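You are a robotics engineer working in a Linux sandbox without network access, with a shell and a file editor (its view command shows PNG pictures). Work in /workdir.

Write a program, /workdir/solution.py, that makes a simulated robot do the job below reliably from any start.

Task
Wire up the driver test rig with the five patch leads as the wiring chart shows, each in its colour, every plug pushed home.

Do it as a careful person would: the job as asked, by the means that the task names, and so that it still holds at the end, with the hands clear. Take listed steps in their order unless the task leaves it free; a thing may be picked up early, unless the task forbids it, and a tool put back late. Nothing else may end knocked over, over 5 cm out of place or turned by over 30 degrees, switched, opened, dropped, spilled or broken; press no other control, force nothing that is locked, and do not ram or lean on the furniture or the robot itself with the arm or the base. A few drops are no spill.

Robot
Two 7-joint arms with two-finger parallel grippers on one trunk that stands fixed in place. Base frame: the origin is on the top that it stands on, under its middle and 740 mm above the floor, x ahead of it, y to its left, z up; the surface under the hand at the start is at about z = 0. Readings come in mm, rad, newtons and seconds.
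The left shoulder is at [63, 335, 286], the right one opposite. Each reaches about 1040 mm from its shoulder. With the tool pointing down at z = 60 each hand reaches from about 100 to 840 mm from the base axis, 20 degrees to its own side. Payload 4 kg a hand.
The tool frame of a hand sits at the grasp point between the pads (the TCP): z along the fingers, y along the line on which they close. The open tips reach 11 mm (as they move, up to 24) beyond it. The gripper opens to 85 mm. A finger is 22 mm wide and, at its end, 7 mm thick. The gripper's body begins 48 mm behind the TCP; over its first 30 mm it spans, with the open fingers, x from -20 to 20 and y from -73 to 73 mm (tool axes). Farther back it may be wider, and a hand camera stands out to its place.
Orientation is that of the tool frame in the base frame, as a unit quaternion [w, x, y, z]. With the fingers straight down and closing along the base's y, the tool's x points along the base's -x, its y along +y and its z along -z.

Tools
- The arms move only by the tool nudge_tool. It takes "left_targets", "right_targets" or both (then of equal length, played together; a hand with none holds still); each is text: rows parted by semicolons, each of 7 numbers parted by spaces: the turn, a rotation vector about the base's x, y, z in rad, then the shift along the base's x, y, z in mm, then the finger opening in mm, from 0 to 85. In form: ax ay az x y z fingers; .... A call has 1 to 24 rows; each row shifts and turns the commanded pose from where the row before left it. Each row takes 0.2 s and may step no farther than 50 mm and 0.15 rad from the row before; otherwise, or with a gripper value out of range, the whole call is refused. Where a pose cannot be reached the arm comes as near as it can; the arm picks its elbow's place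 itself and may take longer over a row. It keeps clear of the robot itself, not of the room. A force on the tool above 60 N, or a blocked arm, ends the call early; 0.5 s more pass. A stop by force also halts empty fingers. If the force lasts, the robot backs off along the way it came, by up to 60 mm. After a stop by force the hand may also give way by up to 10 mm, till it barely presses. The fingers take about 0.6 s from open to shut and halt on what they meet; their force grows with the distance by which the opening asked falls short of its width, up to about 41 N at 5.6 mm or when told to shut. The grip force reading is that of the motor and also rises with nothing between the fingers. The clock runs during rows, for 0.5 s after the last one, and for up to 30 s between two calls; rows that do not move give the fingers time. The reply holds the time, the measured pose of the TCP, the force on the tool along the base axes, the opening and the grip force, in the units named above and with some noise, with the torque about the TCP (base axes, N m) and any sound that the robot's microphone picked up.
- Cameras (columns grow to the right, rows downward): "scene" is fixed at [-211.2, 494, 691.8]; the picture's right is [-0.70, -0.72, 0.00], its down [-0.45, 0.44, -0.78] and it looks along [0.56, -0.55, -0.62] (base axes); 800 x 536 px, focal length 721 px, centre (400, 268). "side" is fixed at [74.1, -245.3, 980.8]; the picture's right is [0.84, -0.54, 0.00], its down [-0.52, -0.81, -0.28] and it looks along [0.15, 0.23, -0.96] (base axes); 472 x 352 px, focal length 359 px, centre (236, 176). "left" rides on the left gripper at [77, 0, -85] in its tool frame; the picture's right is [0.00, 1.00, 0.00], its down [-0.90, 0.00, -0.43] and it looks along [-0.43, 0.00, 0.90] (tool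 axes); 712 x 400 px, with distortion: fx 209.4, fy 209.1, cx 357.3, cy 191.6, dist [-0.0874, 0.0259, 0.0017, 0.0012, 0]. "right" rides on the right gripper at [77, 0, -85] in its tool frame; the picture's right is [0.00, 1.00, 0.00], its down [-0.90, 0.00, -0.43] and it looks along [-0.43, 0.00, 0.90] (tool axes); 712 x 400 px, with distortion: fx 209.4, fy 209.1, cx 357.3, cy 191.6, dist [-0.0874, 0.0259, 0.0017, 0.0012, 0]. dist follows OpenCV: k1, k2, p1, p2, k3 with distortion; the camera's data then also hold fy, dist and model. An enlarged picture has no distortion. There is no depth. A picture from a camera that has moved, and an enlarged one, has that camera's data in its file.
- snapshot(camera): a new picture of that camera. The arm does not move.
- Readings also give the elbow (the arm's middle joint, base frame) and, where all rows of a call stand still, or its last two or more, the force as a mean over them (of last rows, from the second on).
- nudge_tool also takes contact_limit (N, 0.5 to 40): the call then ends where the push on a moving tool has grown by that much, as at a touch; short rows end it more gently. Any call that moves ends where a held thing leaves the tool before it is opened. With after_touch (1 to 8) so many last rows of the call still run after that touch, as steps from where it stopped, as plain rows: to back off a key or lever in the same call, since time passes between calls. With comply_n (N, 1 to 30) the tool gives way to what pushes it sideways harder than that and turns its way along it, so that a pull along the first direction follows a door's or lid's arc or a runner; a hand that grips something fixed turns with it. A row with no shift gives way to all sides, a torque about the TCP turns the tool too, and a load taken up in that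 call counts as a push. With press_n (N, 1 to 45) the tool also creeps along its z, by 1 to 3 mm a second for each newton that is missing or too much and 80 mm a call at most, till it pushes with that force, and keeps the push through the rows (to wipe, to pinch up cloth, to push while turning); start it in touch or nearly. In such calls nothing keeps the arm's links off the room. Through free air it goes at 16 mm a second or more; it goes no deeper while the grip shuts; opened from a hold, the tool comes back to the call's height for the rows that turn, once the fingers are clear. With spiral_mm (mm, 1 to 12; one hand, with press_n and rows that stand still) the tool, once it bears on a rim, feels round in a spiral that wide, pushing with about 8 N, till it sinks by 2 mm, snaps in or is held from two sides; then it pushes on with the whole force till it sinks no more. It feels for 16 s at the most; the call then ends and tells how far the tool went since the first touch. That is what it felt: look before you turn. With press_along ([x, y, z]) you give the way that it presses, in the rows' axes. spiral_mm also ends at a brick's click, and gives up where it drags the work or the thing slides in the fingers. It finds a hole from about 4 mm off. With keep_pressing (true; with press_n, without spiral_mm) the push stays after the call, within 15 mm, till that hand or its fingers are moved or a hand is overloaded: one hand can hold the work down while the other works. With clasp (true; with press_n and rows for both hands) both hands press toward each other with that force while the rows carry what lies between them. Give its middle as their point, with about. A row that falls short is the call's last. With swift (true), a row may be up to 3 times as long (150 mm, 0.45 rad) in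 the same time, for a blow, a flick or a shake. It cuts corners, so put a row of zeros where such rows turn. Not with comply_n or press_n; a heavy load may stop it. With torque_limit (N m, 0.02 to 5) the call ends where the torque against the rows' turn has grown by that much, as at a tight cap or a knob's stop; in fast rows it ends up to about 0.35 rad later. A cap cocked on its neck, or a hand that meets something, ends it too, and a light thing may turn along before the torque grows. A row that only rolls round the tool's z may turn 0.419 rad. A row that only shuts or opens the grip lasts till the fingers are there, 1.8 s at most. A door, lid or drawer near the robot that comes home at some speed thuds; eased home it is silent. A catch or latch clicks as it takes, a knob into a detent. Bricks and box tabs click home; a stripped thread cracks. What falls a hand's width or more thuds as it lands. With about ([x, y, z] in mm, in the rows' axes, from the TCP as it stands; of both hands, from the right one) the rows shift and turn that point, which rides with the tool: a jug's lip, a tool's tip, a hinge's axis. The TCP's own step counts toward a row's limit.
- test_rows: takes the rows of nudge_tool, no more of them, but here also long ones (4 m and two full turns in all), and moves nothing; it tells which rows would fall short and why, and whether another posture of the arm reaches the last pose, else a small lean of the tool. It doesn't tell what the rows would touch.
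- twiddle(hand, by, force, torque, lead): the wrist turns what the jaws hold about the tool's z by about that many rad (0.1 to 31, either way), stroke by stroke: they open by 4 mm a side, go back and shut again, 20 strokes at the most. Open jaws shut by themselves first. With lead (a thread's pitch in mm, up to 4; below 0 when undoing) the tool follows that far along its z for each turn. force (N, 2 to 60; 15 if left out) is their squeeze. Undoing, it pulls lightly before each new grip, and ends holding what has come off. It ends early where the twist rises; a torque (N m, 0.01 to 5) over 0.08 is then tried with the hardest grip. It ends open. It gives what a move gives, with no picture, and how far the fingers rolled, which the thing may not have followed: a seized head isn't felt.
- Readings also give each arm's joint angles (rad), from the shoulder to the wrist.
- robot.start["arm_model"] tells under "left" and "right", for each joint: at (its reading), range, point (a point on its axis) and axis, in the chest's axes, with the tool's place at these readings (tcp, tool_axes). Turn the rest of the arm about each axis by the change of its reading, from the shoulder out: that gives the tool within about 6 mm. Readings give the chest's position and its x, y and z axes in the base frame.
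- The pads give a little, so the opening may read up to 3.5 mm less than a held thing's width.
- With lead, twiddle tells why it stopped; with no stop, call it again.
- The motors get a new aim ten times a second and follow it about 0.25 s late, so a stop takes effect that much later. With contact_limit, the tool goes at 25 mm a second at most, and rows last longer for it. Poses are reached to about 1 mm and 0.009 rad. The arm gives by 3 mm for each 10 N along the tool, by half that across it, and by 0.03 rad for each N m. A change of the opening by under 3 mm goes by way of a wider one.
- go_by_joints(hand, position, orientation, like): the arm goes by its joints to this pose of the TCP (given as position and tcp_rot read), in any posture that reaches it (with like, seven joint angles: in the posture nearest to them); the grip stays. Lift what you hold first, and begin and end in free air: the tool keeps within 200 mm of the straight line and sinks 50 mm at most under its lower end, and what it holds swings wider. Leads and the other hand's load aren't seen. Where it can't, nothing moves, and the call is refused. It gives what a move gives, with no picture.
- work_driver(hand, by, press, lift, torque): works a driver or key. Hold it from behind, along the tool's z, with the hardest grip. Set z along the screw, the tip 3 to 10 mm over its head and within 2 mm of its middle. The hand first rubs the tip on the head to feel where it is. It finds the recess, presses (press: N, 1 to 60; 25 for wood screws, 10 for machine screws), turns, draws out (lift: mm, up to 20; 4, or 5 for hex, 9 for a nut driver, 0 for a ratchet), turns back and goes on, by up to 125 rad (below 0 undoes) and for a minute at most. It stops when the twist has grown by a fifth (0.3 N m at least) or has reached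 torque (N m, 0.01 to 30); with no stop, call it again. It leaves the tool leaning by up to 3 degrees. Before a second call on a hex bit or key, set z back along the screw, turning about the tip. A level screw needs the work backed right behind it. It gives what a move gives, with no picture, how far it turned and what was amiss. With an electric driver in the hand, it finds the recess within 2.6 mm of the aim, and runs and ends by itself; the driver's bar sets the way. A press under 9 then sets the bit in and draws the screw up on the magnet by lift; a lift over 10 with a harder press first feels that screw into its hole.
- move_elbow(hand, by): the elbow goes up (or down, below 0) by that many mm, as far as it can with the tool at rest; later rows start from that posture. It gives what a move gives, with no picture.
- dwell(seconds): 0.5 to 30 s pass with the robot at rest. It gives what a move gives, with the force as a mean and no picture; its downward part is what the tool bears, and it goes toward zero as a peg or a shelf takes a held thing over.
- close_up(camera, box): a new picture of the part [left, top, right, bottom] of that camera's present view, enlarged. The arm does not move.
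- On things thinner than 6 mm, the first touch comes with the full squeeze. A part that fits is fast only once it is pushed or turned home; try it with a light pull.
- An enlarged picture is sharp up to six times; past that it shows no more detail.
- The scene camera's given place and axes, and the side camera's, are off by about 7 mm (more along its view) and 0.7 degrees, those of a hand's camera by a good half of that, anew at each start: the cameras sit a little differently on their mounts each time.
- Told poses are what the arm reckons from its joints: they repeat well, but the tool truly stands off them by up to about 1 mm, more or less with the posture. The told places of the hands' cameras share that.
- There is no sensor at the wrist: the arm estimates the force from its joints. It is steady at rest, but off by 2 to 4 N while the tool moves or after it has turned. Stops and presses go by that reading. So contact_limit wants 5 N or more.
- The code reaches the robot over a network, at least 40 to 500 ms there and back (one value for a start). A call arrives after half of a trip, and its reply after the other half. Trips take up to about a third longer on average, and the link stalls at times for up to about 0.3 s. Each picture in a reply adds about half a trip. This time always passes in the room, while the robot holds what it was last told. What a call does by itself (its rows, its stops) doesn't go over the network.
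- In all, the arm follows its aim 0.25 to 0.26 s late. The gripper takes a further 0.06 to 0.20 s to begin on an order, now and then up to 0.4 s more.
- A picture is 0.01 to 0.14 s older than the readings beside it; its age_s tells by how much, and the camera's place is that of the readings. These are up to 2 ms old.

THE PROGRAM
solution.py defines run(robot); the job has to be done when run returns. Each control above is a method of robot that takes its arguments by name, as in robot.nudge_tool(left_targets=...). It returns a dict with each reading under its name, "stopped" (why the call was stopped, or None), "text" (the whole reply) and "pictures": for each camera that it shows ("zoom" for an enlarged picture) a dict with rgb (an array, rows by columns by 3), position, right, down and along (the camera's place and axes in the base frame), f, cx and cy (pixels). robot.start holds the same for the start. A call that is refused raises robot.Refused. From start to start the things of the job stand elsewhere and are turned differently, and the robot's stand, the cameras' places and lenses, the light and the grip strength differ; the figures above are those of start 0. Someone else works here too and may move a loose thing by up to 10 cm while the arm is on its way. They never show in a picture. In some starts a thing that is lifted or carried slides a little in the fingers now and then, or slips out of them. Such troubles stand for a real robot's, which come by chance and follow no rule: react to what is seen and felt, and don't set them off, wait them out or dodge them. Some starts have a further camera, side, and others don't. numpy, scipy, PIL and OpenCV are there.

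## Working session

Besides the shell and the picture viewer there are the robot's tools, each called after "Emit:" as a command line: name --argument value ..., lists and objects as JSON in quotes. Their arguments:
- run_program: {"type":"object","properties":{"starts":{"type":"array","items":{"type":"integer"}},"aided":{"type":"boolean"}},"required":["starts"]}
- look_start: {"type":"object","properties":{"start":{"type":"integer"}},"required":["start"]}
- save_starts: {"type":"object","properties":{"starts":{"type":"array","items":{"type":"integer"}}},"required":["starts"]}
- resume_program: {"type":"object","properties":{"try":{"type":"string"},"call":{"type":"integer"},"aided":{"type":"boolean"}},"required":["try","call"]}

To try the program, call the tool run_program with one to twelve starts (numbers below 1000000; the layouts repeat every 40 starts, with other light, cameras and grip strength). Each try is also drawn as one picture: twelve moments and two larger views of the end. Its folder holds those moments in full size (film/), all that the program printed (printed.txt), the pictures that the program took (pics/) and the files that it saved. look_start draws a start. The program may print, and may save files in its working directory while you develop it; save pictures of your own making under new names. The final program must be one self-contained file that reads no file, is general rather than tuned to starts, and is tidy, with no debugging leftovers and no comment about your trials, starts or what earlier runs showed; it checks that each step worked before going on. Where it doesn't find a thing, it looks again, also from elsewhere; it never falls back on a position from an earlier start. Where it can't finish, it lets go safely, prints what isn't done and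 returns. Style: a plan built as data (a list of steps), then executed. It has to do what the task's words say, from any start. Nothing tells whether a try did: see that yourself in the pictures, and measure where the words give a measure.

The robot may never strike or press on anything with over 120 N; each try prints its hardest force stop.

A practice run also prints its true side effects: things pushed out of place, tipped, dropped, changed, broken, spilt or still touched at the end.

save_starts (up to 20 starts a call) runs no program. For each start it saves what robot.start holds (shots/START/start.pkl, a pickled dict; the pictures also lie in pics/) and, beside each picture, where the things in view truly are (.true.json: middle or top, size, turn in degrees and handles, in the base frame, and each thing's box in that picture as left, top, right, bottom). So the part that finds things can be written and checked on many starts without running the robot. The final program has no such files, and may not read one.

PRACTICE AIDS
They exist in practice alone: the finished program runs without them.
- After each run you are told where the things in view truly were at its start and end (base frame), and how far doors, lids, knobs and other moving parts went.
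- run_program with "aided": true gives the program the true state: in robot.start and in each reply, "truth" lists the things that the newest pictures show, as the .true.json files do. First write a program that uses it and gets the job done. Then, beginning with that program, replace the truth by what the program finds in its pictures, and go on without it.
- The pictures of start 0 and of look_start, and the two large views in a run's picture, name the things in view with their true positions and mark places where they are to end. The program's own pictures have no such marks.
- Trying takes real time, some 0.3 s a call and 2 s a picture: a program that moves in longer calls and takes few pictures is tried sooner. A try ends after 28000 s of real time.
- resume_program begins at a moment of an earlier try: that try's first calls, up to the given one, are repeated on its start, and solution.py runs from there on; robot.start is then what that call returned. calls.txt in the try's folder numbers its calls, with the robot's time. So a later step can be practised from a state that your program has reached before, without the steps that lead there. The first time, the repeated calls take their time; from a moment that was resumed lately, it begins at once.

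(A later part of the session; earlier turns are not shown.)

Emit:
run_program --starts '[0,6,14,1]' --aided true

```text
start 0: the program ran to its end; ended at 116 s after 47 calls; force stops 0; side effects: none; picture: runs/006_start0/film.png
truly, at the start (base frame, mm): red patch lead middle [314.0, 196.0, 2.0]; red banana plug middle [301.0, 308.0, 6.0], turned 2.0 degrees; red banana plug middle [343.0, 309.0, 6.0], turned 2.0 degrees; yellow patch lead middle [244.0, -91.0, 2.0]; yellow banana plug middle [217.0, 21.0, 6.0], turned 3.0 degrees; yellow banana plug middle [259.0, 23.0, 6.0], turned 3.0 degrees; black patch lead middle [195.0, -325.0, 2.0]; black banana plug middle [220.0, -213.0, 6.0], turned -23.0 degrees; black banana plug middle [259.0, -229.0, 6.0], turned -23.0 degrees; blue patch lead middle [392.0, 24.0, 2.0]; blue banana plug middle [342.0, 126.0, 6.0], turned 18.0 degrees; blue banana plug middle [382.0, 139.0, 6.0], turned 18.0 degrees; green patch lead middle [359.0, -202.0, 2.0]; green banana plug middle [357.0, -87.0, 6.0], turned -9.0 degrees; green banana plug middle [399.0, -94.0, 6.0], turned -9.0 degrees; wiring chart middle [649.0, -11.0, 133.0], turned -90.0 degrees
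truly, at the end (base frame, mm): red patch lead middle [314.0, 196.0, 2.0]; red banana plug middle [301.0, 308.0, 6.0], turned 2.0 degrees; red banana plug middle [343.0, 309.0, 6.0], turned 2.0 degrees; yellow patch lead middle [244.0, -91.0, 2.0]; yellow banana plug middle [217.0, 21.0, 6.0], turned 3.0 degrees; yellow banana plug middle [259.0, 23.0, 6.0], turned 3.0 degrees; black patch lead middle [195.0, -325.0, 2.0]; black banana plug middle [220.0, -213.0, 6.0], turned -23.0 degrees; black banana plug middle [259.0, -229.0, 6.0], turned -23.0 degrees; blue patch lead middle [392.0, 24.0, 2.0]; blue banana plug middle [342.0, 126.0, 6.0], turned 18.0 degrees; blue banana plug middle [382.0, 139.0, 6.0], turned 18.0 degrees; green patch lead middle [359.0, -202.0, 2.0]; green banana plug middle [357.0, -87.0, 6.0], turned -9.0 degrees; green banana plug middle [399.0, -94.0, 6.0], turned -9.0 degrees; blue tape gun middle [363.0, 495.0, 29.0], turned 0.0 degrees
-1.2, -3.5] gap 85.1 q [ 0.94  0.29  0.38  2.26 -0.18  0.61 -0.43] el [138. 233. 688.] None []
l t 75.8 want [380. 420. 330.  60.   0.   0.] u 44 err [-0.5  2.1  0.9] 0.003 F [-0.1, -0.6, -1.3] gap 85.1 q [ 0.25  0.05  0.57  1.74 -0.03  1.36  2.42] el [ 86. 330. 706.] None []
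r t 82.5 want [265. -67. 330.   0.  -3.   0.] u -52 err [-1.2 -0.5  0. ] 0.005 F [0.3, -1.4, -0.1] gap 85.1 q [ 1.87  0.86  2.1   1.73 -0.74  1.89 -2.96] el [-22. -19. 558.] None []
r t 88.0 want [ 330. -267.   70.   90.    0.    0.] u 77 err [-0.6 -0.8 -0.4] 0.003 F [0.3, 2.3, 3.1] gap 85.1 q [ 0.81  0.48  0.78  2.39 -0.73  0.51 -1.  ] el [ 203. -191.  656.] None []
r t 91.5 want [ 396. -252.   70.    0.    0.    0.] u -13 err [ 0.2 -1.7  0.1] 0.006 F [-2.1, -0.7, 0.0] gap 85.1 q [ 1.    0.76  1.16  2.19 -0.97  0.86 -2.36] el [226. -87. 587.] None []
r t 93.2 want [ 396. -127.   70.    0.    0.    0.] u -31 err [-0.9 -0.7 -0.3] 0.006 F [-0.6, 0.3, 0.6] gap 85.1 q [ 1.29  0.84  1.17  2.04 -0.98  0.97 -2.73] el [158. -27. 561.] None []
r t 95.6 want [396. -27.  70.   0.   0.   0.] u -42 err [ 0.3 -2.1 -0.5] 0.003 F [-1.2, -0.6, -0.2] gap 85.1 q [ 1.41  0.92  1.14  1.84 -0.97  1.07 -3.01] el [124.   3. 535.] None []
r t 99.1 want [330. 150.  70.  90.   0.   0.] u 29 err [-0.1 -0.4  0.1] 0.003 F [-0.7, 2.6, 1.3] gap 85.1 q [ 1.49  0.93  0.81  1.46 -0.72  1.07 -2.1 ] el [ 96.   8. 535.] None []
r t 102.2 want [150. 150.  90. 170.   0.   0.] u 91 err [-0.6 -2.1  0.1] 0.007 F [-0.5, 3.6, 1.8] gap 85.1 q [ 1.7   0.7   0.5   1.69 -0.42  0.86 -1.19] el [ 31. -58. 606.] None []
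r t 104.7 want [220. 300.  90. 170.   0.   0.] u 94 err [-0.5 -0.7 -0.1] 0.005 F [0.5, 3.6, 1.4] gap 85.1 q [ 1.5   1.03  0.47  0.95 -0.42  1.25 -1.27] el [ 91.  30. 501.] None []
r t 108.5 want [300.   0.  70. 270.   0.   0.] u 216 err [-0.2 -0.8  0.4] 0.005 F [-0.7, 3.2, 0.7] gap 85.1 q [ 0.94  0.57  0.01  1.96 -0.01  0.6   0.65] el [ 199. -148.  639.] None []
r t 111.8 want [396.  93.  70. 360.   0.   0.] u 308 err [ 0.2 -0.7  0.2] 0.003 F [-2.2, -0.8, 0.1] gap 85.1 q [ 0.66  0.84 -0.42  1.46  0.39  0.92  1.96] el [ 309. -143.  569.] None []
r t 114.5 want [ 396. -127.   70.  360.    0.    0.] u 329 err [ 0.9 -0.1 -0.3] 0.002 F [-1.7, 0.6, 0.4] gap 85.1 q [ 0.23  0.61 -0.44  2.    0.43  0.62  2.2 ] el [ 293. -282.  633.] None []
r t 116.0 want [ 396. -252.   70.  360.    0.    0.] u 347 err [-0.1 -0.5 -0.2] 0.004 F [-0.7, 1.1, -0.3] gap 85.1 q [-0.12  0.54 -0.45  2.15  0.45  0.54  2.47] el [ 272. -361.  648.] None []

start 6: the program ran to its end; ended at 107 s after 47 calls; force stops 0; side effects: none; picture: runs/006_start6/film.png
truly, at the start (base frame, mm): red patch lead middle [166.0, 77.0, 2.0]; red banana plug middle [96.0, 170.0, 6.0], turned 8.0 degrees; red banana plug middle [138.0, 176.0, 6.0], turned 8.0 degrees; yellow patch lead middle [154.0, -101.0, 2.0]; yellow banana plug middle [164.0, 13.0, 6.0], turned -15.0 degrees; yellow banana plug middle [204.0, 2.0, 6.0], turned -15.0 degrees; black patch lead middle [205.0, -329.0, 2.0]; black banana plug middle [153.0, -226.0, 6.0], turned 16.0 degrees; black banana plug middle [194.0, -215.0, 6.0], turned 16.0 degrees; blue patch lead middle [255.0, 53.0, 2.0]; blue banana plug middle [268.0, 168.0, 6.0], turned -22.0 degrees; blue banana plug middle [307.0, 153.0, 6.0], turned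 -22.0 degrees; green patch lead middle [267.0, -170.0, 2.0]; green banana plug middle [269.0, -56.0, 6.0], turned -11.0 degrees; green banana plug middle [310.0, -64.0, 6.0], turned -11.0 degrees; wiring chart middle [599.0, -60.0, 133.0], turned -90.0 degrees
truly, at the end (base frame, mm): red patch lead middle [166.0, 77.0, 2.0]; red banana plug middle [96.0, 170.0, 6.0], turned 8.0 degrees; red banana plug middle [138.0, 176.0, 6.0], turned 8.0 degrees; yellow patch lead middle [154.0, -101.0, 2.0]; yellow banana plug middle [164.0, 13.0, 6.0], turned -15.0 degrees; yellow banana plug middle [204.0, 2.0, 6.0], turned -15.0 degrees; black patch lead middle [205.0, -329.0, 2.0]; black banana plug middle [153.0, -226.0, 6.0], turned 16.0 degrees; black banana plug middle [194.0, -215.0, 6.0], turned 16.0 degrees; blue patch lead middle [255.0, 53.0, 2.0]; blue banana plug middle [268.0, 168.0, 6.0], turned -22.0 degrees; blue banana plug middle [307.0, 153.0, 6.0], turned -22.0 degrees; green patch lead middle [267.0, -170.0, 2.0]; green banana plug middle [269.0, -56.0, 6.0], turned -11.0 degrees; green banana plug middle [310.0, -64.0, 6.0], turned -11.0 degrees; blue tape gun middle [314.0, 445.0, 29.0], turned 0.0 degrees
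 -1.19  1.76 -0.57  1.68 -3.06] el [-33. -98. 624.] None ['head pan, tilt: [-0.185, 1.124]']
r t 81.6 want [ 330. -316.   70.   90.    0.    0.] u 87 err [-1.1 -1.1  0. ] 0.006 F [-0.6, -3.0, 1.6] gap 84.8 q [-2.6  -0.48 -2.38  2.38 -0.72  0.51 -0.77] el [ 223. -212.  656.] None ['head pan, tilt: [-0.185, 1.124]']
r t 84.9 want [ 346. -301.   70.    0.    0.    0.] u -6 err [ 0.  -1.2 -0.3] 0.007 F [0.1, -0.9, 1.2] gap 85.2 q [-2.3  -0.69 -1.98  2.32 -0.98  0.78 -2.11] el [ 230. -116.  606.] None ['head pan, tilt: [-0.185, 1.124]']
r t 87.0 want [ 346. -176.   70.    0.    0.    0.] u -28 err [-0.1 -2.1 -0.3] 0.002 F [-0.5, -0.2, 0.6] gap 85.2 q [-1.93 -0.75 -1.99  2.21 -0.98  0.85 -2.56] el [148. -52. 590.] None ['head pan, tilt: [-0.185, 1.124]']
r t 88.6 want [346. -76.  70.   0.   0.   0.] u -42 err [-0.8 -1.5 -0.6] 0.005 F [-0.2, -1.6, -0.3] gap 85.2 q [-1.74 -0.84 -2.    2.03 -0.96  0.96 -2.88] el [ 98. -15. 563.] None ['head pan, tilt: [-0.185, 1.124]']
r t 91.8 want [330. 150.  70.  90.   0.   0.] u 29 err [ 0.8 -7.  -0.3] 0.011 F [-0.7, -10.5, 4.7] gap 85.2 q [-1.72 -0.93 -2.36  1.44 -0.69  1.06 -2.09] el [ 93.   8. 535.] None ['head pan, tilt: [-0.185, 1.124]']
r t 94.7 want [150. 150.  90. 170.   0.   0.] u 91 err [ 0.2 -2.7  0. ] 0.003 F [2.5, -0.7, 0.6] gap 85.2 q [-1.49 -0.71 -2.64  1.66 -0.42  0.87 -1.15] el [ 21. -55. 603.] None ['head pan, tilt: [-0.185, 1.124]']
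r t 96.3 want [220. 300.  90. 170.   0.   0.] u 94 err [-0.2 -2.6 -0.9] 0.004 F [2.4, -1.7, 1.0] gap 85.2 q [-1.66 -1.05 -2.6   0.92 -0.48  1.28 -1.22] el [ 74.  36. 493.] None ['head pan, tilt: [-0.185, 1.124]']
r t 100.5 want [300.   0.  70. 270.   0.   0.] u 216 err [ 0.5 -2.6  0. ] 0.005 F [2.2, -0.2, 0.5] gap 85.2 q [-2.09 -0.58 -2.89  1.97 -0.24  0.62  0.92] el [ 159. -118.  636.] None ['head pan, tilt: [-0.185, 1.124]']
r t 103.7 want [346.  44.  70. 360.   0.   0.] u 307 err [ 0.5 -0.9 -0.5] 0.005 F [-0.2, -0.7, 0.7] gap 85.2 q [-2.02 -0.7  -2.75  1.74 -0.35  0.77  2.59] el [164. -76. 606.] None ['head pan, tilt: [-0.185, 1.124]']
r t 105.5 want [ 346. -176.   70.  360.    0.    0.] u 332 err [-0.1 -2.3 -0.2] 0.004 F [-1.6, -1.5, 0.5] gap 85.2 q [-2.47 -0.48 -2.79  2.23 -0.35  0.48  3.09] el [ 201. -194.  659.] None ['head pan, tilt: [-0.185, 1.124]']
r t 107.0 want [ 346. -301.   70.  360.    0.    0.] u 354 err [-0.1 20.5  0.5] 0.019 F [-0.6, -1.2, 1.3] gap 85.2 q [-2.97 -0.42 -3.06  2.33 -0.04  0.4   3.08] el [ 225. -283.  670.] None ['head pan, tilt: [-0.185, 1.124]']

start 14: the program ran to its end; ended at 106 s after 47 calls; force stops 0; side effects: none; picture: runs/006_start14/film.png
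truly, at the start (base frame, mm): red patch lead middle [218.0, 266.0, 2.0]; red banana plug middle [170.0, 370.0, 6.0], turned 14.0 degrees; red banana plug middle [211.0, 381.0, 6.0], turned 14.0 degrees; yellow patch lead middle [182.0, 96.0, 2.0]; yellow banana plug middle [124.0, 195.0, 6.0], turned 20.0 degrees; yellow banana plug middle [164.0, 209.0, 6.0], turned 20.0 degrees; black patch lead middle [298.0, -184.0, 2.0]; black banana plug middle [282.0, -70.0, 6.0], turned -3.0 degrees; black banana plug middle [324.0, -72.0, 6.0], turned -3.0 degrees; blue patch lead middle [298.0, 186.0, 2.0]; blue banana plug middle [261.0, 294.0, 6.0], turned 8.0 degrees; blue banana plug middle [303.0, 300.0, 6.0], turned 8.0 degrees; green patch lead middle [246.0, -88.0, 2.0]; green banana plug middle [234.0, 26.0, 6.0], turned -5.0 degrees; green banana plug middle [276.0, 23.0, 6.0], turned -4.0 degrees; wiring chart middle [599.0, 90.0, 133.0], turned -90.0 degrees
truly, at the end (base frame, mm): red patch lead middle [218.0, 266.0, 2.0]; red banana plug middle [170.0, 370.0, 6.0], turned 14.0 degrees; red banana plug middle [211.0, 381.0, 6.0], turned 14.0 degrees; yellow patch lead middle [182.0, 96.0, 2.0]; yellow banana plug middle [124.0, 195.0, 6.0], turned 20.0 degrees; yellow banana plug middle [164.0, 209.0, 6.0], turned 20.0 degrees; black patch lead middle [298.0, -184.0, 2.0]; black banana plug middle [282.0, -70.0, 6.0], turned -3.0 degrees; black banana plug middle [324.0, -72.0, 6.0], turned -3.0 degrees; blue patch lead middle [298.0, 186.0, 2.0]; blue banana plug middle [261.0, 294.0, 6.0], turned 8.0 degrees; blue banana plug middle [303.0, 300.0, 6.0], turned 8.0 degrees; green patch lead middle [246.0, -88.0, 2.0]; green banana plug middle [234.0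, 26.0, 6.0], turned -5.0 degrees; green banana plug middle [276.0, 23.0, 6.0], turned -4.0 degrees; wiring chart middle [599.0, 90.0, 133.0], turned -90.0 degrees
0.99  2.06  1.52 -0.95  2.05 -3.06] el [ -2.  20. 511.] None ['head pan, tilt: [0.188, 1.093]']
r t 79.4 want [ 330. -166.   70.   90.    0.    0.] u 59 err [ 11.3 -12.6   9.5] 0.085 F [4.2, 13.5, 26.5] gap 85.3 q [ 1.25  0.61  1.07  2.3  -0.91  0.69 -1.02] el [ 144. -101.  629.] None ['head pan, tilt: [0.188, 1.093]']
r t 82.5 want [ 346. -151.   70.    0.    0.    0.] u -32 err [  7.5 -19.2  -1.4] 0.049 F [0.3, -0.8, -0.6] gap 85.3 q [ 1.36  0.9   1.37  2.23 -1.1   1.03 -2.42] el [139.  -6. 543.] None ['head pan, tilt: [0.188, 1.093]']
r t 84.7 want [346. -26.  70.   0.   0.   0.] u -47 err [  7.3 -19.5  -1. ] 0.053 F [0.3, -0.3, 0.6] gap 85.3 q [ 1.56  0.99  1.33  1.99 -1.1   1.15 -2.83] el [ 75.  26. 510.] None ['head pan, tilt: [0.188, 1.093]']
r t 86.2 want [346.  74.  70.   0.   0.   0.] u -55 err [  7.3 -19.   -1.4] 0.053 F [-0.3, -0.5, -1.5] gap 85.3 q [ 1.64  1.18  1.44  1.73 -1.19  1.38 -3.07] el [ 43.  61. 441.] None ['head pan, tilt: [0.188, 1.093]']
r t 89.4 want [330. 150.  70.  90.   0.   0.] u 29 err [  5.3 -21.   -0.1] 0.051 F [-0.8, -1.2, 1.9] gap 85.3 q [ 1.63  1.09  1.22  1.53 -1.05  1.27 -1.79] el [ 47.  45. 476.] None ['head pan, tilt: [0.188, 1.093]']
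r t 92.9 want [150. 150.  90. 170.   0.   0.] u 91 err [  7.7 -20.   -1.8] 0.051 F [6.6, 2.8, -0.3] gap 85.3 q [ 1.9   0.78  0.88  1.76 -0.73  0.97 -0.84] el [-29. -43. 581.] None ['head pan, tilt: [0.188, 1.093]']
r t 95.3 want [220. 300.  90. 170.   0.   0.] u 94 err [  7.5 -20.1  -0.9] 0.051 F [5.6, 2.5, -0.7] gap 85.3 q [ 1.63  1.06  0.83  1.05 -0.74  1.3  -1.02] el [ 46.  40. 487.] None ['head pan, tilt: [0.188, 1.093]']
r t 98.6 want [300.   0.  70. 270.   0.   0.] u 216 err [  8.2 -20.5  -0.4] 0.048 F [4.2, 1.0, 0.1] gap 85.3 q [ 1.18  0.58  0.4   2.01 -0.38  0.62  1.09] el [ 154. -116.  636.] None ['head pan, tilt: [0.188, 1.093]']
r t 101.8 want [346. 194.  70. 360.   0.   0.] u 299 err [  6.9 -20.   -0.4] 0.050 F [0.4, -0.1, -0.6] gap 85.3 q [1.05 0.88 0.01 1.29 0.   0.98 2.15] el [226. -53. 555.] None ['head pan, tilt: [0.188, 1.093]']
r t 104.3 want [346. -26.  70. 360.   0.   0.] u 313 err [  8.1 -19.5  -1. ] 0.049 F [-0.1, -0.8, 0.6] gap 85.3 q [ 0.76  0.58 -0.02  1.96  0.03  0.6   2.4 ] el [ 232. -176.  638.] None ['head pan, tilt: [0.188, 1.093]']
r t 105.7 want [ 346. -151.   70.  360.    0.    0.] u 328 err [  7.7 -19.4  -0.8] 0.050 F [0.2, -0.7, 0.3] gap 85.3 q [ 0.46  0.48 -0.04  2.2   0.05  0.46  2.65] el [ 235. -249.  660.] None ['head pan, tilt: [0.188, 1.093]']

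start 1: the program ran to its end; ended at 101 s after 47 calls; force stops 0; side effects: none; picture: runs/006_start1/film.png
truly, at the start (base frame, mm): red patch lead middle [146.0, -4.0, 2.0]; red banana plug middle [133.0, 110.0, 6.0], turned -4.0 degrees; red banana plug middle [175.0, 107.0, 6.0], turned -4.0 degrees; yellow patch lead middle [176.0, -127.0, 3.0]; yellow banana plug middle [159.0, -14.0, 6.0], turned -9.0 degrees; yellow banana plug middle [204.0, -15.0, 6.0], turned -3.0 degrees; black patch lead middle [283.0, -485.0, 2.0]; black banana plug middle [332.0, -381.0, 6.0], turned -36.0 degrees; black banana plug middle [366.0, -406.0, 6.0], turned -36.0 degrees; blue patch lead middle [342.0, -43.0, 2.0]; blue banana plug middle [320.0, 41.0, 6.0], turned 18.0 degrees; blue banana plug middle [360.0, 54.0, 6.0], turned 18.0 degrees; green patch lead middle [303.0, -207.0, 2.0]; green banana plug middle [338.0, -98.0, 6.0], turned -29.0 degrees; green banana plug middle [374.0, -117.0, 6.0], turned -28.0 degrees; wiring chart middle [649.0, -110.0, 133.0], turned -90.0 degrees
truly, at the end (base frame, mm): red patch lead middle [146.0, -4.0, 2.0]; red banana plug middle [133.0, 110.0, 6.0], turned -4.0 degrees; red banana plug middle [175.0, 107.0, 6.0], turned -4.0 degrees; yellow patch lead middle [176.0, -127.0, 3.0]; yellow banana plug middle [159.0, -14.0, 6.0], turned -9.0 degrees; yellow banana plug middle [204.0, -15.0, 6.0], turned -3.0 degrees; black patch lead middle [283.0, -485.0, 2.0]; black banana plug middle [332.0, -381.0, 6.0], turned -36.0 degrees; black banana plug middle [366.0, -406.0, 6.0], turned -36.0 degrees; blue patch lead middle [342.0, -43.0, 2.0]; blue banana plug middle [320.0, 41.0, 6.0], turned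 18.0 degrees; blue banana plug middle [360.0, 54.0, 6.0], turned 18.0 degrees; green patch lead middle [303.0, -207.0, 2.0]; green banana plug middle [338.0, -98.0, 6.0], turned -29.0 degrees; green banana plug middle [374.0, -117.0, 6.0], turned -28.0 degrees; wiring chart middle [649.0, -110.0, 133.0], turned -90.0 degrees
5.0 q [ 0.96  0.3   0.39  2.26 -0.19  0.62 -0.42] el [137. 230. 687.] None []
l t 63.2 want [380. 420. 330.  60.   0.   0.] u 44 err [-0.7  0.   1. ] 0.004 F [-1.0, 0.0, 1.5] gap 85.0 q [ 0.27  0.04  0.58  1.74 -0.03  1.36  2.41] el [ 84. 330. 706.] None []
r t 68.2 want [ 265. -166.  330.    0.   -3.    0.] u -39 err [-0.3 -0.5  0.6] 0.003 F [-0.2, -0.6, -0.2] gap 85.0 q [-1.15 -0.5  -1.13  1.83 -0.44  1.59 -3.06] el [ -33. -146.  653.] None []
r t 74.7 want [ 330. -366.   70.   90.    0.    0.] u 98 err [-0.2 -0.7  0. ] 0.004 F [-0.9, 0.2, -0.2] gap 85.0 q [-2.82 -0.47 -2.44  2.38 -0.67  0.49 -0.63] el [ 240. -253.  659.] None []
r t 78.0 want [ 396. -351.   70.    0.    0.    0.] u 4 err [ 0.2 -1.6 -0.5] 0.005 F [-1.1, 1.2, 0.0] gap 85.0 q [-2.5  -0.75 -2.02  2.17 -0.96  0.85 -2.04] el [ 286. -145.  589.] None []
r t 79.7 want [ 396. -226.   70.    0.    0.    0.] u -17 err [-0.5 -0.5 -0.2] 0.009 F [-0.2, -0.3, -0.6] gap 85.0 q [-2.14 -0.79 -2.    2.12 -0.96  0.9  -2.42] el [210. -67. 579.] None []
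r t 81.3 want [ 396. -126.   70.    0.    0.    0.] u -31 err [-0.7 -0.8 -0.2] 0.009 F [-0.6, -0.3, 0.1] gap 85.0 q [-1.92 -0.85 -2.    1.99 -0.96  0.98 -2.72] el [157. -24. 559.] None []
r t 84.6 want [330. 150.  70.  90.   0.   0.] u 29 err [-0.2 -0.9 -0.9] 0.006 F [-0.8, -0.1, -1.2] gap 85.0 q [-1.72 -0.93 -2.37  1.42 -0.69  1.07 -2.08] el [ 95.   9. 533.] None []
r t 87.4 want [150. 150.  90. 170.   0.   0.] u 91 err [-0.2 -1.6 -0.2] 0.005 F [-1.4, 0.1, -1.6] gap 85.0 q [-1.5  -0.71 -2.66  1.66 -0.41  0.87 -1.16] el [ 24. -56. 604.] None []
r t 89.5 want [220. 300.  90. 170.   0.   0.] u 94 err [ 0.1 -1.6 -0.2] 0.003 F [-1.4, -0.7, -0.7] gap 85.0 q [-1.67 -1.04 -2.64  0.92 -0.46  1.27 -1.23] el [ 79.  35. 495.] None []
r t 93.0 want [300.   0.  70. 270.   0.   0.] u 216 err [ 0.5 -1.8  0.4] 0.003 F [-0.9, 0.1, -1.9] gap 85.0 q [-2.11 -0.58 -2.92  1.96 -0.21  0.62  0.9 ] el [ 164. -121.  637.] None []
r t 97.1 want [396.  -6.  70. 360.   0.   0.] u 316 err [ 0.3 -1.5  0.5] 0.002 F [1.0, -0.7, 1.1] gap 85.0 q [-2.2  -0.69 -2.8   1.76 -0.32  0.75  2.71] el [ 204. -103.  610.] None []
r t 99.1 want [ 396. -226.   70.  360.    0.    0.] u 343 err [-0.2 -1.3  0.3] 0.004 F [0.0, -0.8, 0.8] gap 85.0 q [-2.81 -0.5  -2.99  2.15 -0.16  0.5   3.07] el [ 245. -247.  655.] None []
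r t 100.5 want [ 396. -351.   70.  360.    0.    0.] u 364 err [-0.5 74.2  0.4] 0.022 F [0.2, -0.9, 0.2] gap 85.0 q [-2.98 -0.48 -3.06  2.18 -0.04  0.48  3.08] el [ 249. -280.  659.] None []
```

```bash
cd /workdir; ls; ls runs; for s in 0 6 14 1; do ls -la --time-style=full-iso runs/006_start$s | head -20; done
```

```text
dv.py
e1.py
e2.py
e3.py
e4.py
kin.py
lib0.py
lib1.py
mont.py
pics
runs
shots
solution.py
start0
tmp
003_start0
004_start0
005_start0
006_start0
006_start1
006_start14
006_start6
total 17644
drwxr-xr-x 4 agent agent     4096 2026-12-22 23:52:15.075065304 +0000 .
drwxr-xr-x 9 agent agent     4096 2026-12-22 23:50:07.751059934 +0000 ..
-rw-r--r-- 1 agent agent      954 1970-01-01 00:00:00.000000000 +0000 calls.txt
drwxr-xr-x 2 agent agent     4096 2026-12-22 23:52:15.067065304 +0000 film
-rw-r--r-- 1 agent agent  1561587 1970-01-01 00:00:00.000000000 +0000 film.png
-rw-r--r-- 1 agent agent 16466463 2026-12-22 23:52:07.263064975 +0000 log.pkl
drwxr-xr-x 2 agent agent     4096 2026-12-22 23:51:47.585569493 +0000 pics
-rw-r--r-- 1 agent agent     5469 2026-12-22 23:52:07.255831093 +0000 printed.txt
-rw-r--r-- 1 agent agent     4079 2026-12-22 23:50:06.433155533 +0000 solution.py
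total 17616
drwxr-xr-x 4 agent agent     4096 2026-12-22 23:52:13.379065233 +0000 .
drwxr-xr-x 9 agent agent     4096 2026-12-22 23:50:07.751059934 +0000 ..
-rw-r--r-- 1 agent agent      952 1970-01-01 00:00:00.000000000 +0000 calls.txt
drwxr-xr-x 2 agent agent     4096 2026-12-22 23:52:13.371065232 +0000 film
-rw-r--r-- 1 agent agent  1528279 1970-01-01 00:00:00.000000000 +0000 film.png
-rw-r--r-- 1 agent agent 16470075 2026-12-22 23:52:05.191064887 +0000 log.pkl
drwxr-xr-x 2 agent agent     4096 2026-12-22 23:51:43.826180964 +0000 pics
-rw-r--r-- 1 agent agent     6493 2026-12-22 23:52:05.184520841 +0000 printed.txt
-rw-r--r-- 1 agent agent     4079 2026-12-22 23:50:07.090823544 +0000 solution.py
total 17668
drwxr-xr-x 4 agent agent     4096 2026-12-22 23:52:13.319065230 +0000 .
drwxr-xr-x 9 agent agent     4096 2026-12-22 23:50:07.751059934 +0000 ..
-rw-r--r-- 1 agent agent      951 1970-01-01 00:00:00.000000000 +0000 calls.txt
drwxr-xr-x 2 agent agent     4096 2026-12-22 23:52:13.311065230 +0000 film
-rw-r--r-- 1 agent agent  1581514 1970-01-01 00:00:00.000000000 +0000 film.png
-rw-r--r-- 1 agent agent 16470668 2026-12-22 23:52:05.275064891 +0000 log.pkl
drwxr-xr-x 2 agent agent     4096 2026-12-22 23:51:42.447880879 +0000 pics
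-rw-r--r-- 1 agent agent     6504 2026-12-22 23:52:05.269144252 +0000 printed.txt
-rw-r--r-- 1 agent agent     4079 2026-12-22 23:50:07.755059934 +0000 solution.py
total 17580
drwxr-xr-x 4 agent agent     4096 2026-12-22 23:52:08.191065014 +0000 .
drwxr-xr-x 9 agent agent     4096 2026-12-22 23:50:07.751059934 +0000 ..
-rw-r--r-- 1 agent agent      943 1970-01-01 00:00:00.000000000 +0000 calls.txt
drwxr-xr-x 2 agent agent     4096 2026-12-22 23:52:08.183065013 +0000 film
-rw-r--r-- 1 agent agent  1498751 1970-01-01 00:00:00.000000000 +0000 film.png
-rw-r--r-- 1 agent agent 16466667 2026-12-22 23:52:00.255064679 +0000 log.pkl
drwxr-xr-x 2 agent agent     4096 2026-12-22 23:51:35.626366019 +0000 pics
-rw-r--r-- 1 agent agent     5500 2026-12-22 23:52:00.249269481 +0000 printed.txt
-rw-r--r-- 1 agent agent     4079 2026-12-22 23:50:07.029008620 +0000 solution.py
```

```bash
cd /workdir; cat lib1.py; cat e4.py; cat dv.py; cat kin.py; cat mont.py
```

```text
import time, math, pickle, os
import numpy as np, cv2
from scipy.spatial.transform import Rotation as Rot
DOWN = np.diag([-1.0, 1.0, -1.0])
SH={'left':np.array([60,330.]),'right':np.array([60,-330.])}
def att(yaw,tilt=0,roll=0): return Rot.from_euler('ZXY',[yaw,roll,-tilt],degrees=True).as_matrix()@DOWN
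def qmat(q): return Rot.from_quat([q[1],q[2],q[3],q[0]]).as_matrix()
def az(h,p): return math.degrees(math.atan2(p[1]-SH[h][1],p[0]-SH[h][0]))
class B:
    def __init__(s, robot):
        s.r = robot; s.last = robot.start; s.log=[]
        s.pose={};s.R={};s.g={}
        for h in SH:
            s.pose[h]=np.r_[robot.start[h+'_position'],0,0,0.];s.R[h]=qmat(robot.start[h+'_tcp_rot']);s.g[h]=85
    def call(s, name, tag='', **k):
        r = getattr(s.r,name)(**k)
        if 'left_position' in r: s.last = r
        s.log.append((name,tag,k,r,s.last))
        return r
    def show(s,h,r):
        e=Rot.from_matrix(qmat(r[h+'_tcp_rot'])@s.R[h].T).as_rotvec()
        print(h[0],'t',r['time'],'want',np.round(s.pose[h]),'u %.0f'%(s.pose[h][3]-az(h,s.pose[h])),'err',np.round(r[h+'_position']-s.pose[h][:3],1),'%.3f'%np.linalg.norm(e),'F',r[h+'_force'],'gap',r[h+'_finger_gap'],'q',np.round(r[h+'_joint angles'],2),'el',np.round(r[h+'_elbow']),r['stopped'], r['text'].split('chest axes')[1].split('\n')[1:])
    def go(s,h,pose,g=None,step=45,**k):
        pose=np.r_[pose,np.zeros(6-len(pose))].astype(float); a=s.pose[h]; g=s.g[h] if g is None else g
        n=max(1,math.ceil(np.linalg.norm((pose-a)[:3])/step),math.ceil(np.linalg.norm((pose-a)[3:])/8))
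        rows=[]
        for i in range(1,n+1):
            R=att(*(a+(pose-a)*i/n)[3:]); w=Rot.from_matrix(R@s.R[h].T).as_rotvec(); s.R[h]=R
            rows.append('%.5f %.5f %.5f %.3f %.3f %.3f %.1f'%(*w,*((pose-a)[:3]/n),g))
        s.pose[h]=pose;s.g[h]=g
        for i in range(0,len(rows),24):
            r=s.call('nudge_tool',**{h+'_targets':'; '.join(rows[i:i+24])},**k)
        s.show(h,r); return r
    def joints(s,h,pose,like):
        pose=np.r_[pose,np.zeros(6-len(pose))].astype(float);R=att(*pose[3:]);x,y,z,w=Rot.from_matrix(R).as_quat()
        try: r=s.call('go_by_joints',hand=h,position=pose[:3].tolist(),orientation=[w,x,y,z],like=like)
        except s.r.Refused as e: print('REFUSED',e);return
        s.pose[h]=pose;s.R[h]=R;s.show(h,r)
    def zoom(s,h,box,tag): return s.call('close_up',tag,camera=h,box=box)
    def save(s,name='log.pkl'): pickle.dump(s.log,open(name,'wb'))
def run(robot):
    b=B(robot)
    T=robot.start['truth'];ch=[t for t in T if t['name']=='wiring chart'][0]['centre'];fx=ch[0]-213;ym=ch[1]+24
    b.zoom('left',[222,200,492,350],'fingers');b.zoom('right',[222,200,492,350],'fingers')
    b.joints('right',[400,ym-370,330,45],[0.0,0.3,0.0,1.5,0,1.3,-2.3])
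    b.go('left',[265,ym+20,330,0,-3])
    b.call('snapshot','over',camera='left')
    b.zoom('left',[222,200,492,350],'fingers')
    b.zoom('left',[0,0,400,230],'over2');b.zoom('left',[312,0,712,230],'over2')
    b.go('left',[fx-95,ym+80,140,0,30])
    b.zoom('left',[100,90,380,240],'rig1');b.zoom('left',[330,90,610,240],'rig1')
    b.go('left',[fx-25,ym-90,200,0,56])
    b.zoom('left',[150,0,430,150],'rig2');b.zoom('left',[400,0,680,150],'rig2')
    b.zoom('left',[270,110,490,250],'chart')
    b.go('left',[fx-90,ym,150,0,0])
    for p in ([fx-40,ym+270,70,0],[fx-40,ym+270,70,-30],[250,100,70,-90],[250,100,70,130],[170,110,70,130],[140,30,70,90],[fx-40,ym-215,70,0],[300,0,70,200],[300,150,70,270],[fx-40,ym+215,70,360],[fx-40,ym+140,70,360],[300,150,120,180]):
        b.go('left',p)
    b.go('left',[380,420,330,60])
    b.zoom('right',[222,200,492,350],'fingers')
    b.go('right',[265,ym-80,330,0,-3])
    b.zoom('right',[222,200,492,350],'fingers')
    b.zoom('right',[0,0,400,230],'over2');b.zoom('right',[312,0,712,230],'over2')
    for p in ([330,ym-280,70,90],[fx-40,ym-265,70,0],[fx-40,ym-140,70,0],[fx-40,ym-40,70,0],[330,150,70,90],[150,150,90,170],[220,300,90,170],[300,0,70,270],[fx-40,ym+80,70,360],[fx-40,ym-140,70,360],[fx-40,ym-265,70,360]):
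        b.go('right',p)
    b.save()
import pickle,numpy as np,cv2,json,glob
def ray(p,u,v):
    if 'dist' in p:
        K=np.array([[p['f'],0,p['cx']],[0,p['fy'],p['cy']],[0,0,1]])
        x,y=cv2.undistortPoints(np.array([[[u,v]]],float),K,np.array(p['dist']))[0,0]
    else: x,y=(u-p['cx'])/p['f'],(v-p['cy'])/p['f']
    d=np.array(p['along'])+x*np.array(p['right'])+y*np.array(p['down']);return d/np.linalg.norm(d)
def onplane(p,u,v,ax,val):
    d=ray(p,u,v);o=np.array(p['position']);return o+d*(val-o[ax])/d[ax]
def rect(p,origin,ex,ey,w,h):
    j,i=np.meshgrid(np.arange(w),np.arange(h))
    P=np.array(origin)+j[...,None]*np.array(ex)+i[...,None]*np.array(ey)-np.array(p['position'])
    z=P@np.array(p['along']);x=P@np.array(p['right'])/z;y=P@np.array(p['down'])/z
    if 'dist' in p:
        k1,k2,p1,p2,_=p['dist'];r2=x*x+y*y;k=1+k1*r2+k2*r2*r2
        x,y=x*k+2*p1*x*y+p2*(r2+2*x*x),y*k+p1*(r2+2*y*y)+2*p2*x*y
    u=x*p['f']+p['cx'];v=y*p.get('fy',p['f'])+p['cy'];u[z<=0]=-1
    return cv2.remap(np.ascontiguousarray(p['rgb'][...,::-1]),u.astype('f'),v.astype('f'),cv2.INTER_LINEAR)
def load(f):
    p=json.load(open(f.replace('.png','.json')));p['rgb']=cv2.imread(f)[...,::-1].copy()
    for k in('position','right','down','along'):p[k]=np.array(p[k])
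    return p
import numpy as np
from scipy.spatial.transform import Rotation as Rot
def fk(m,q,chest=np.array([0,0,285.8])):
    R=np.eye(3);t=np.zeros(3);pts=[];axs=[]
    for a,p,ax,qq in zip(m['at'],m['point'],m['axis'],q):
        p=np.array(p);ax=np.array(ax);ax=ax/np.linalg.norm(ax)
        pts.append(R@p+t+chest);axs.append(R@ax)
        J=Rot.from_rotvec(ax*(qq-a)).as_matrix()
        t=R@(p-J@p)+t;R=R@J
    return R@np.array(m['tcp'])+t+chest,R@np.array(m['tool_axes']).T,np.array(pts),np.array(axs)
def ik(m,p,Rt,q0,fix=None):
    q=np.array(q0,float)
    for it in range(200):
        P,R,pts,axs=fk(m,q)
        e=np.r_[(p-P)/300,Rot.from_matrix(Rt@R.T).as_rotvec()]
        if np.linalg.norm(e)<1e-4:break
        J=np.vstack([np.cross(axs,P-pts).T/300,axs.T])
        if fix is not None:J[:,fix]=0
        d=J.T@np.linalg.solve(J@J.T+1e-3*np.eye(6),e);q+=d*min(1,.3/abs(d).max())
    return q,np.linalg.norm(e),pts
import sys,cv2,numpy as np
def mont(files,cols,out,scale=1.0,labels=None):
    ims=[cv2.imread(f) if isinstance(f,str) else f for f in files]
    ims=[cv2.resize(i,None,fx=scale,fy=scale,interpolation=cv2.INTER_AREA if scale<1 else cv2.INTER_CUBIC) for i in ims]
    h=max(i.shape[0] for i in ims);w=max(i.shape[1] for i in ims)
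    rows=(len(ims)+cols-1)//cols
    M=np.zeros((rows*h,cols*w,3),np.uint8)
    for k,i in enumerate(ims):
        r,c=divmod(k,cols);M[r*h:r*h+i.shape[0],c*w:c*w+i.shape[1]]=i
        l=labels[k] if labels else (files[k][-28:] if isinstance(files[k],str) else str(k))
        cv2.putText(M,l,(c*w+3,r*h+12),0,0.4,(0,0,0),3);cv2.putText(M,l,(c*w+3,r*h+12),0,0.4,(0,255,255),1)
    cv2.imwrite(out,M)
if __name__=='__main__':
    mont(sys.argv[4:],int(sys.argv[2]),sys.argv[1],float(sys.argv[3]))
```

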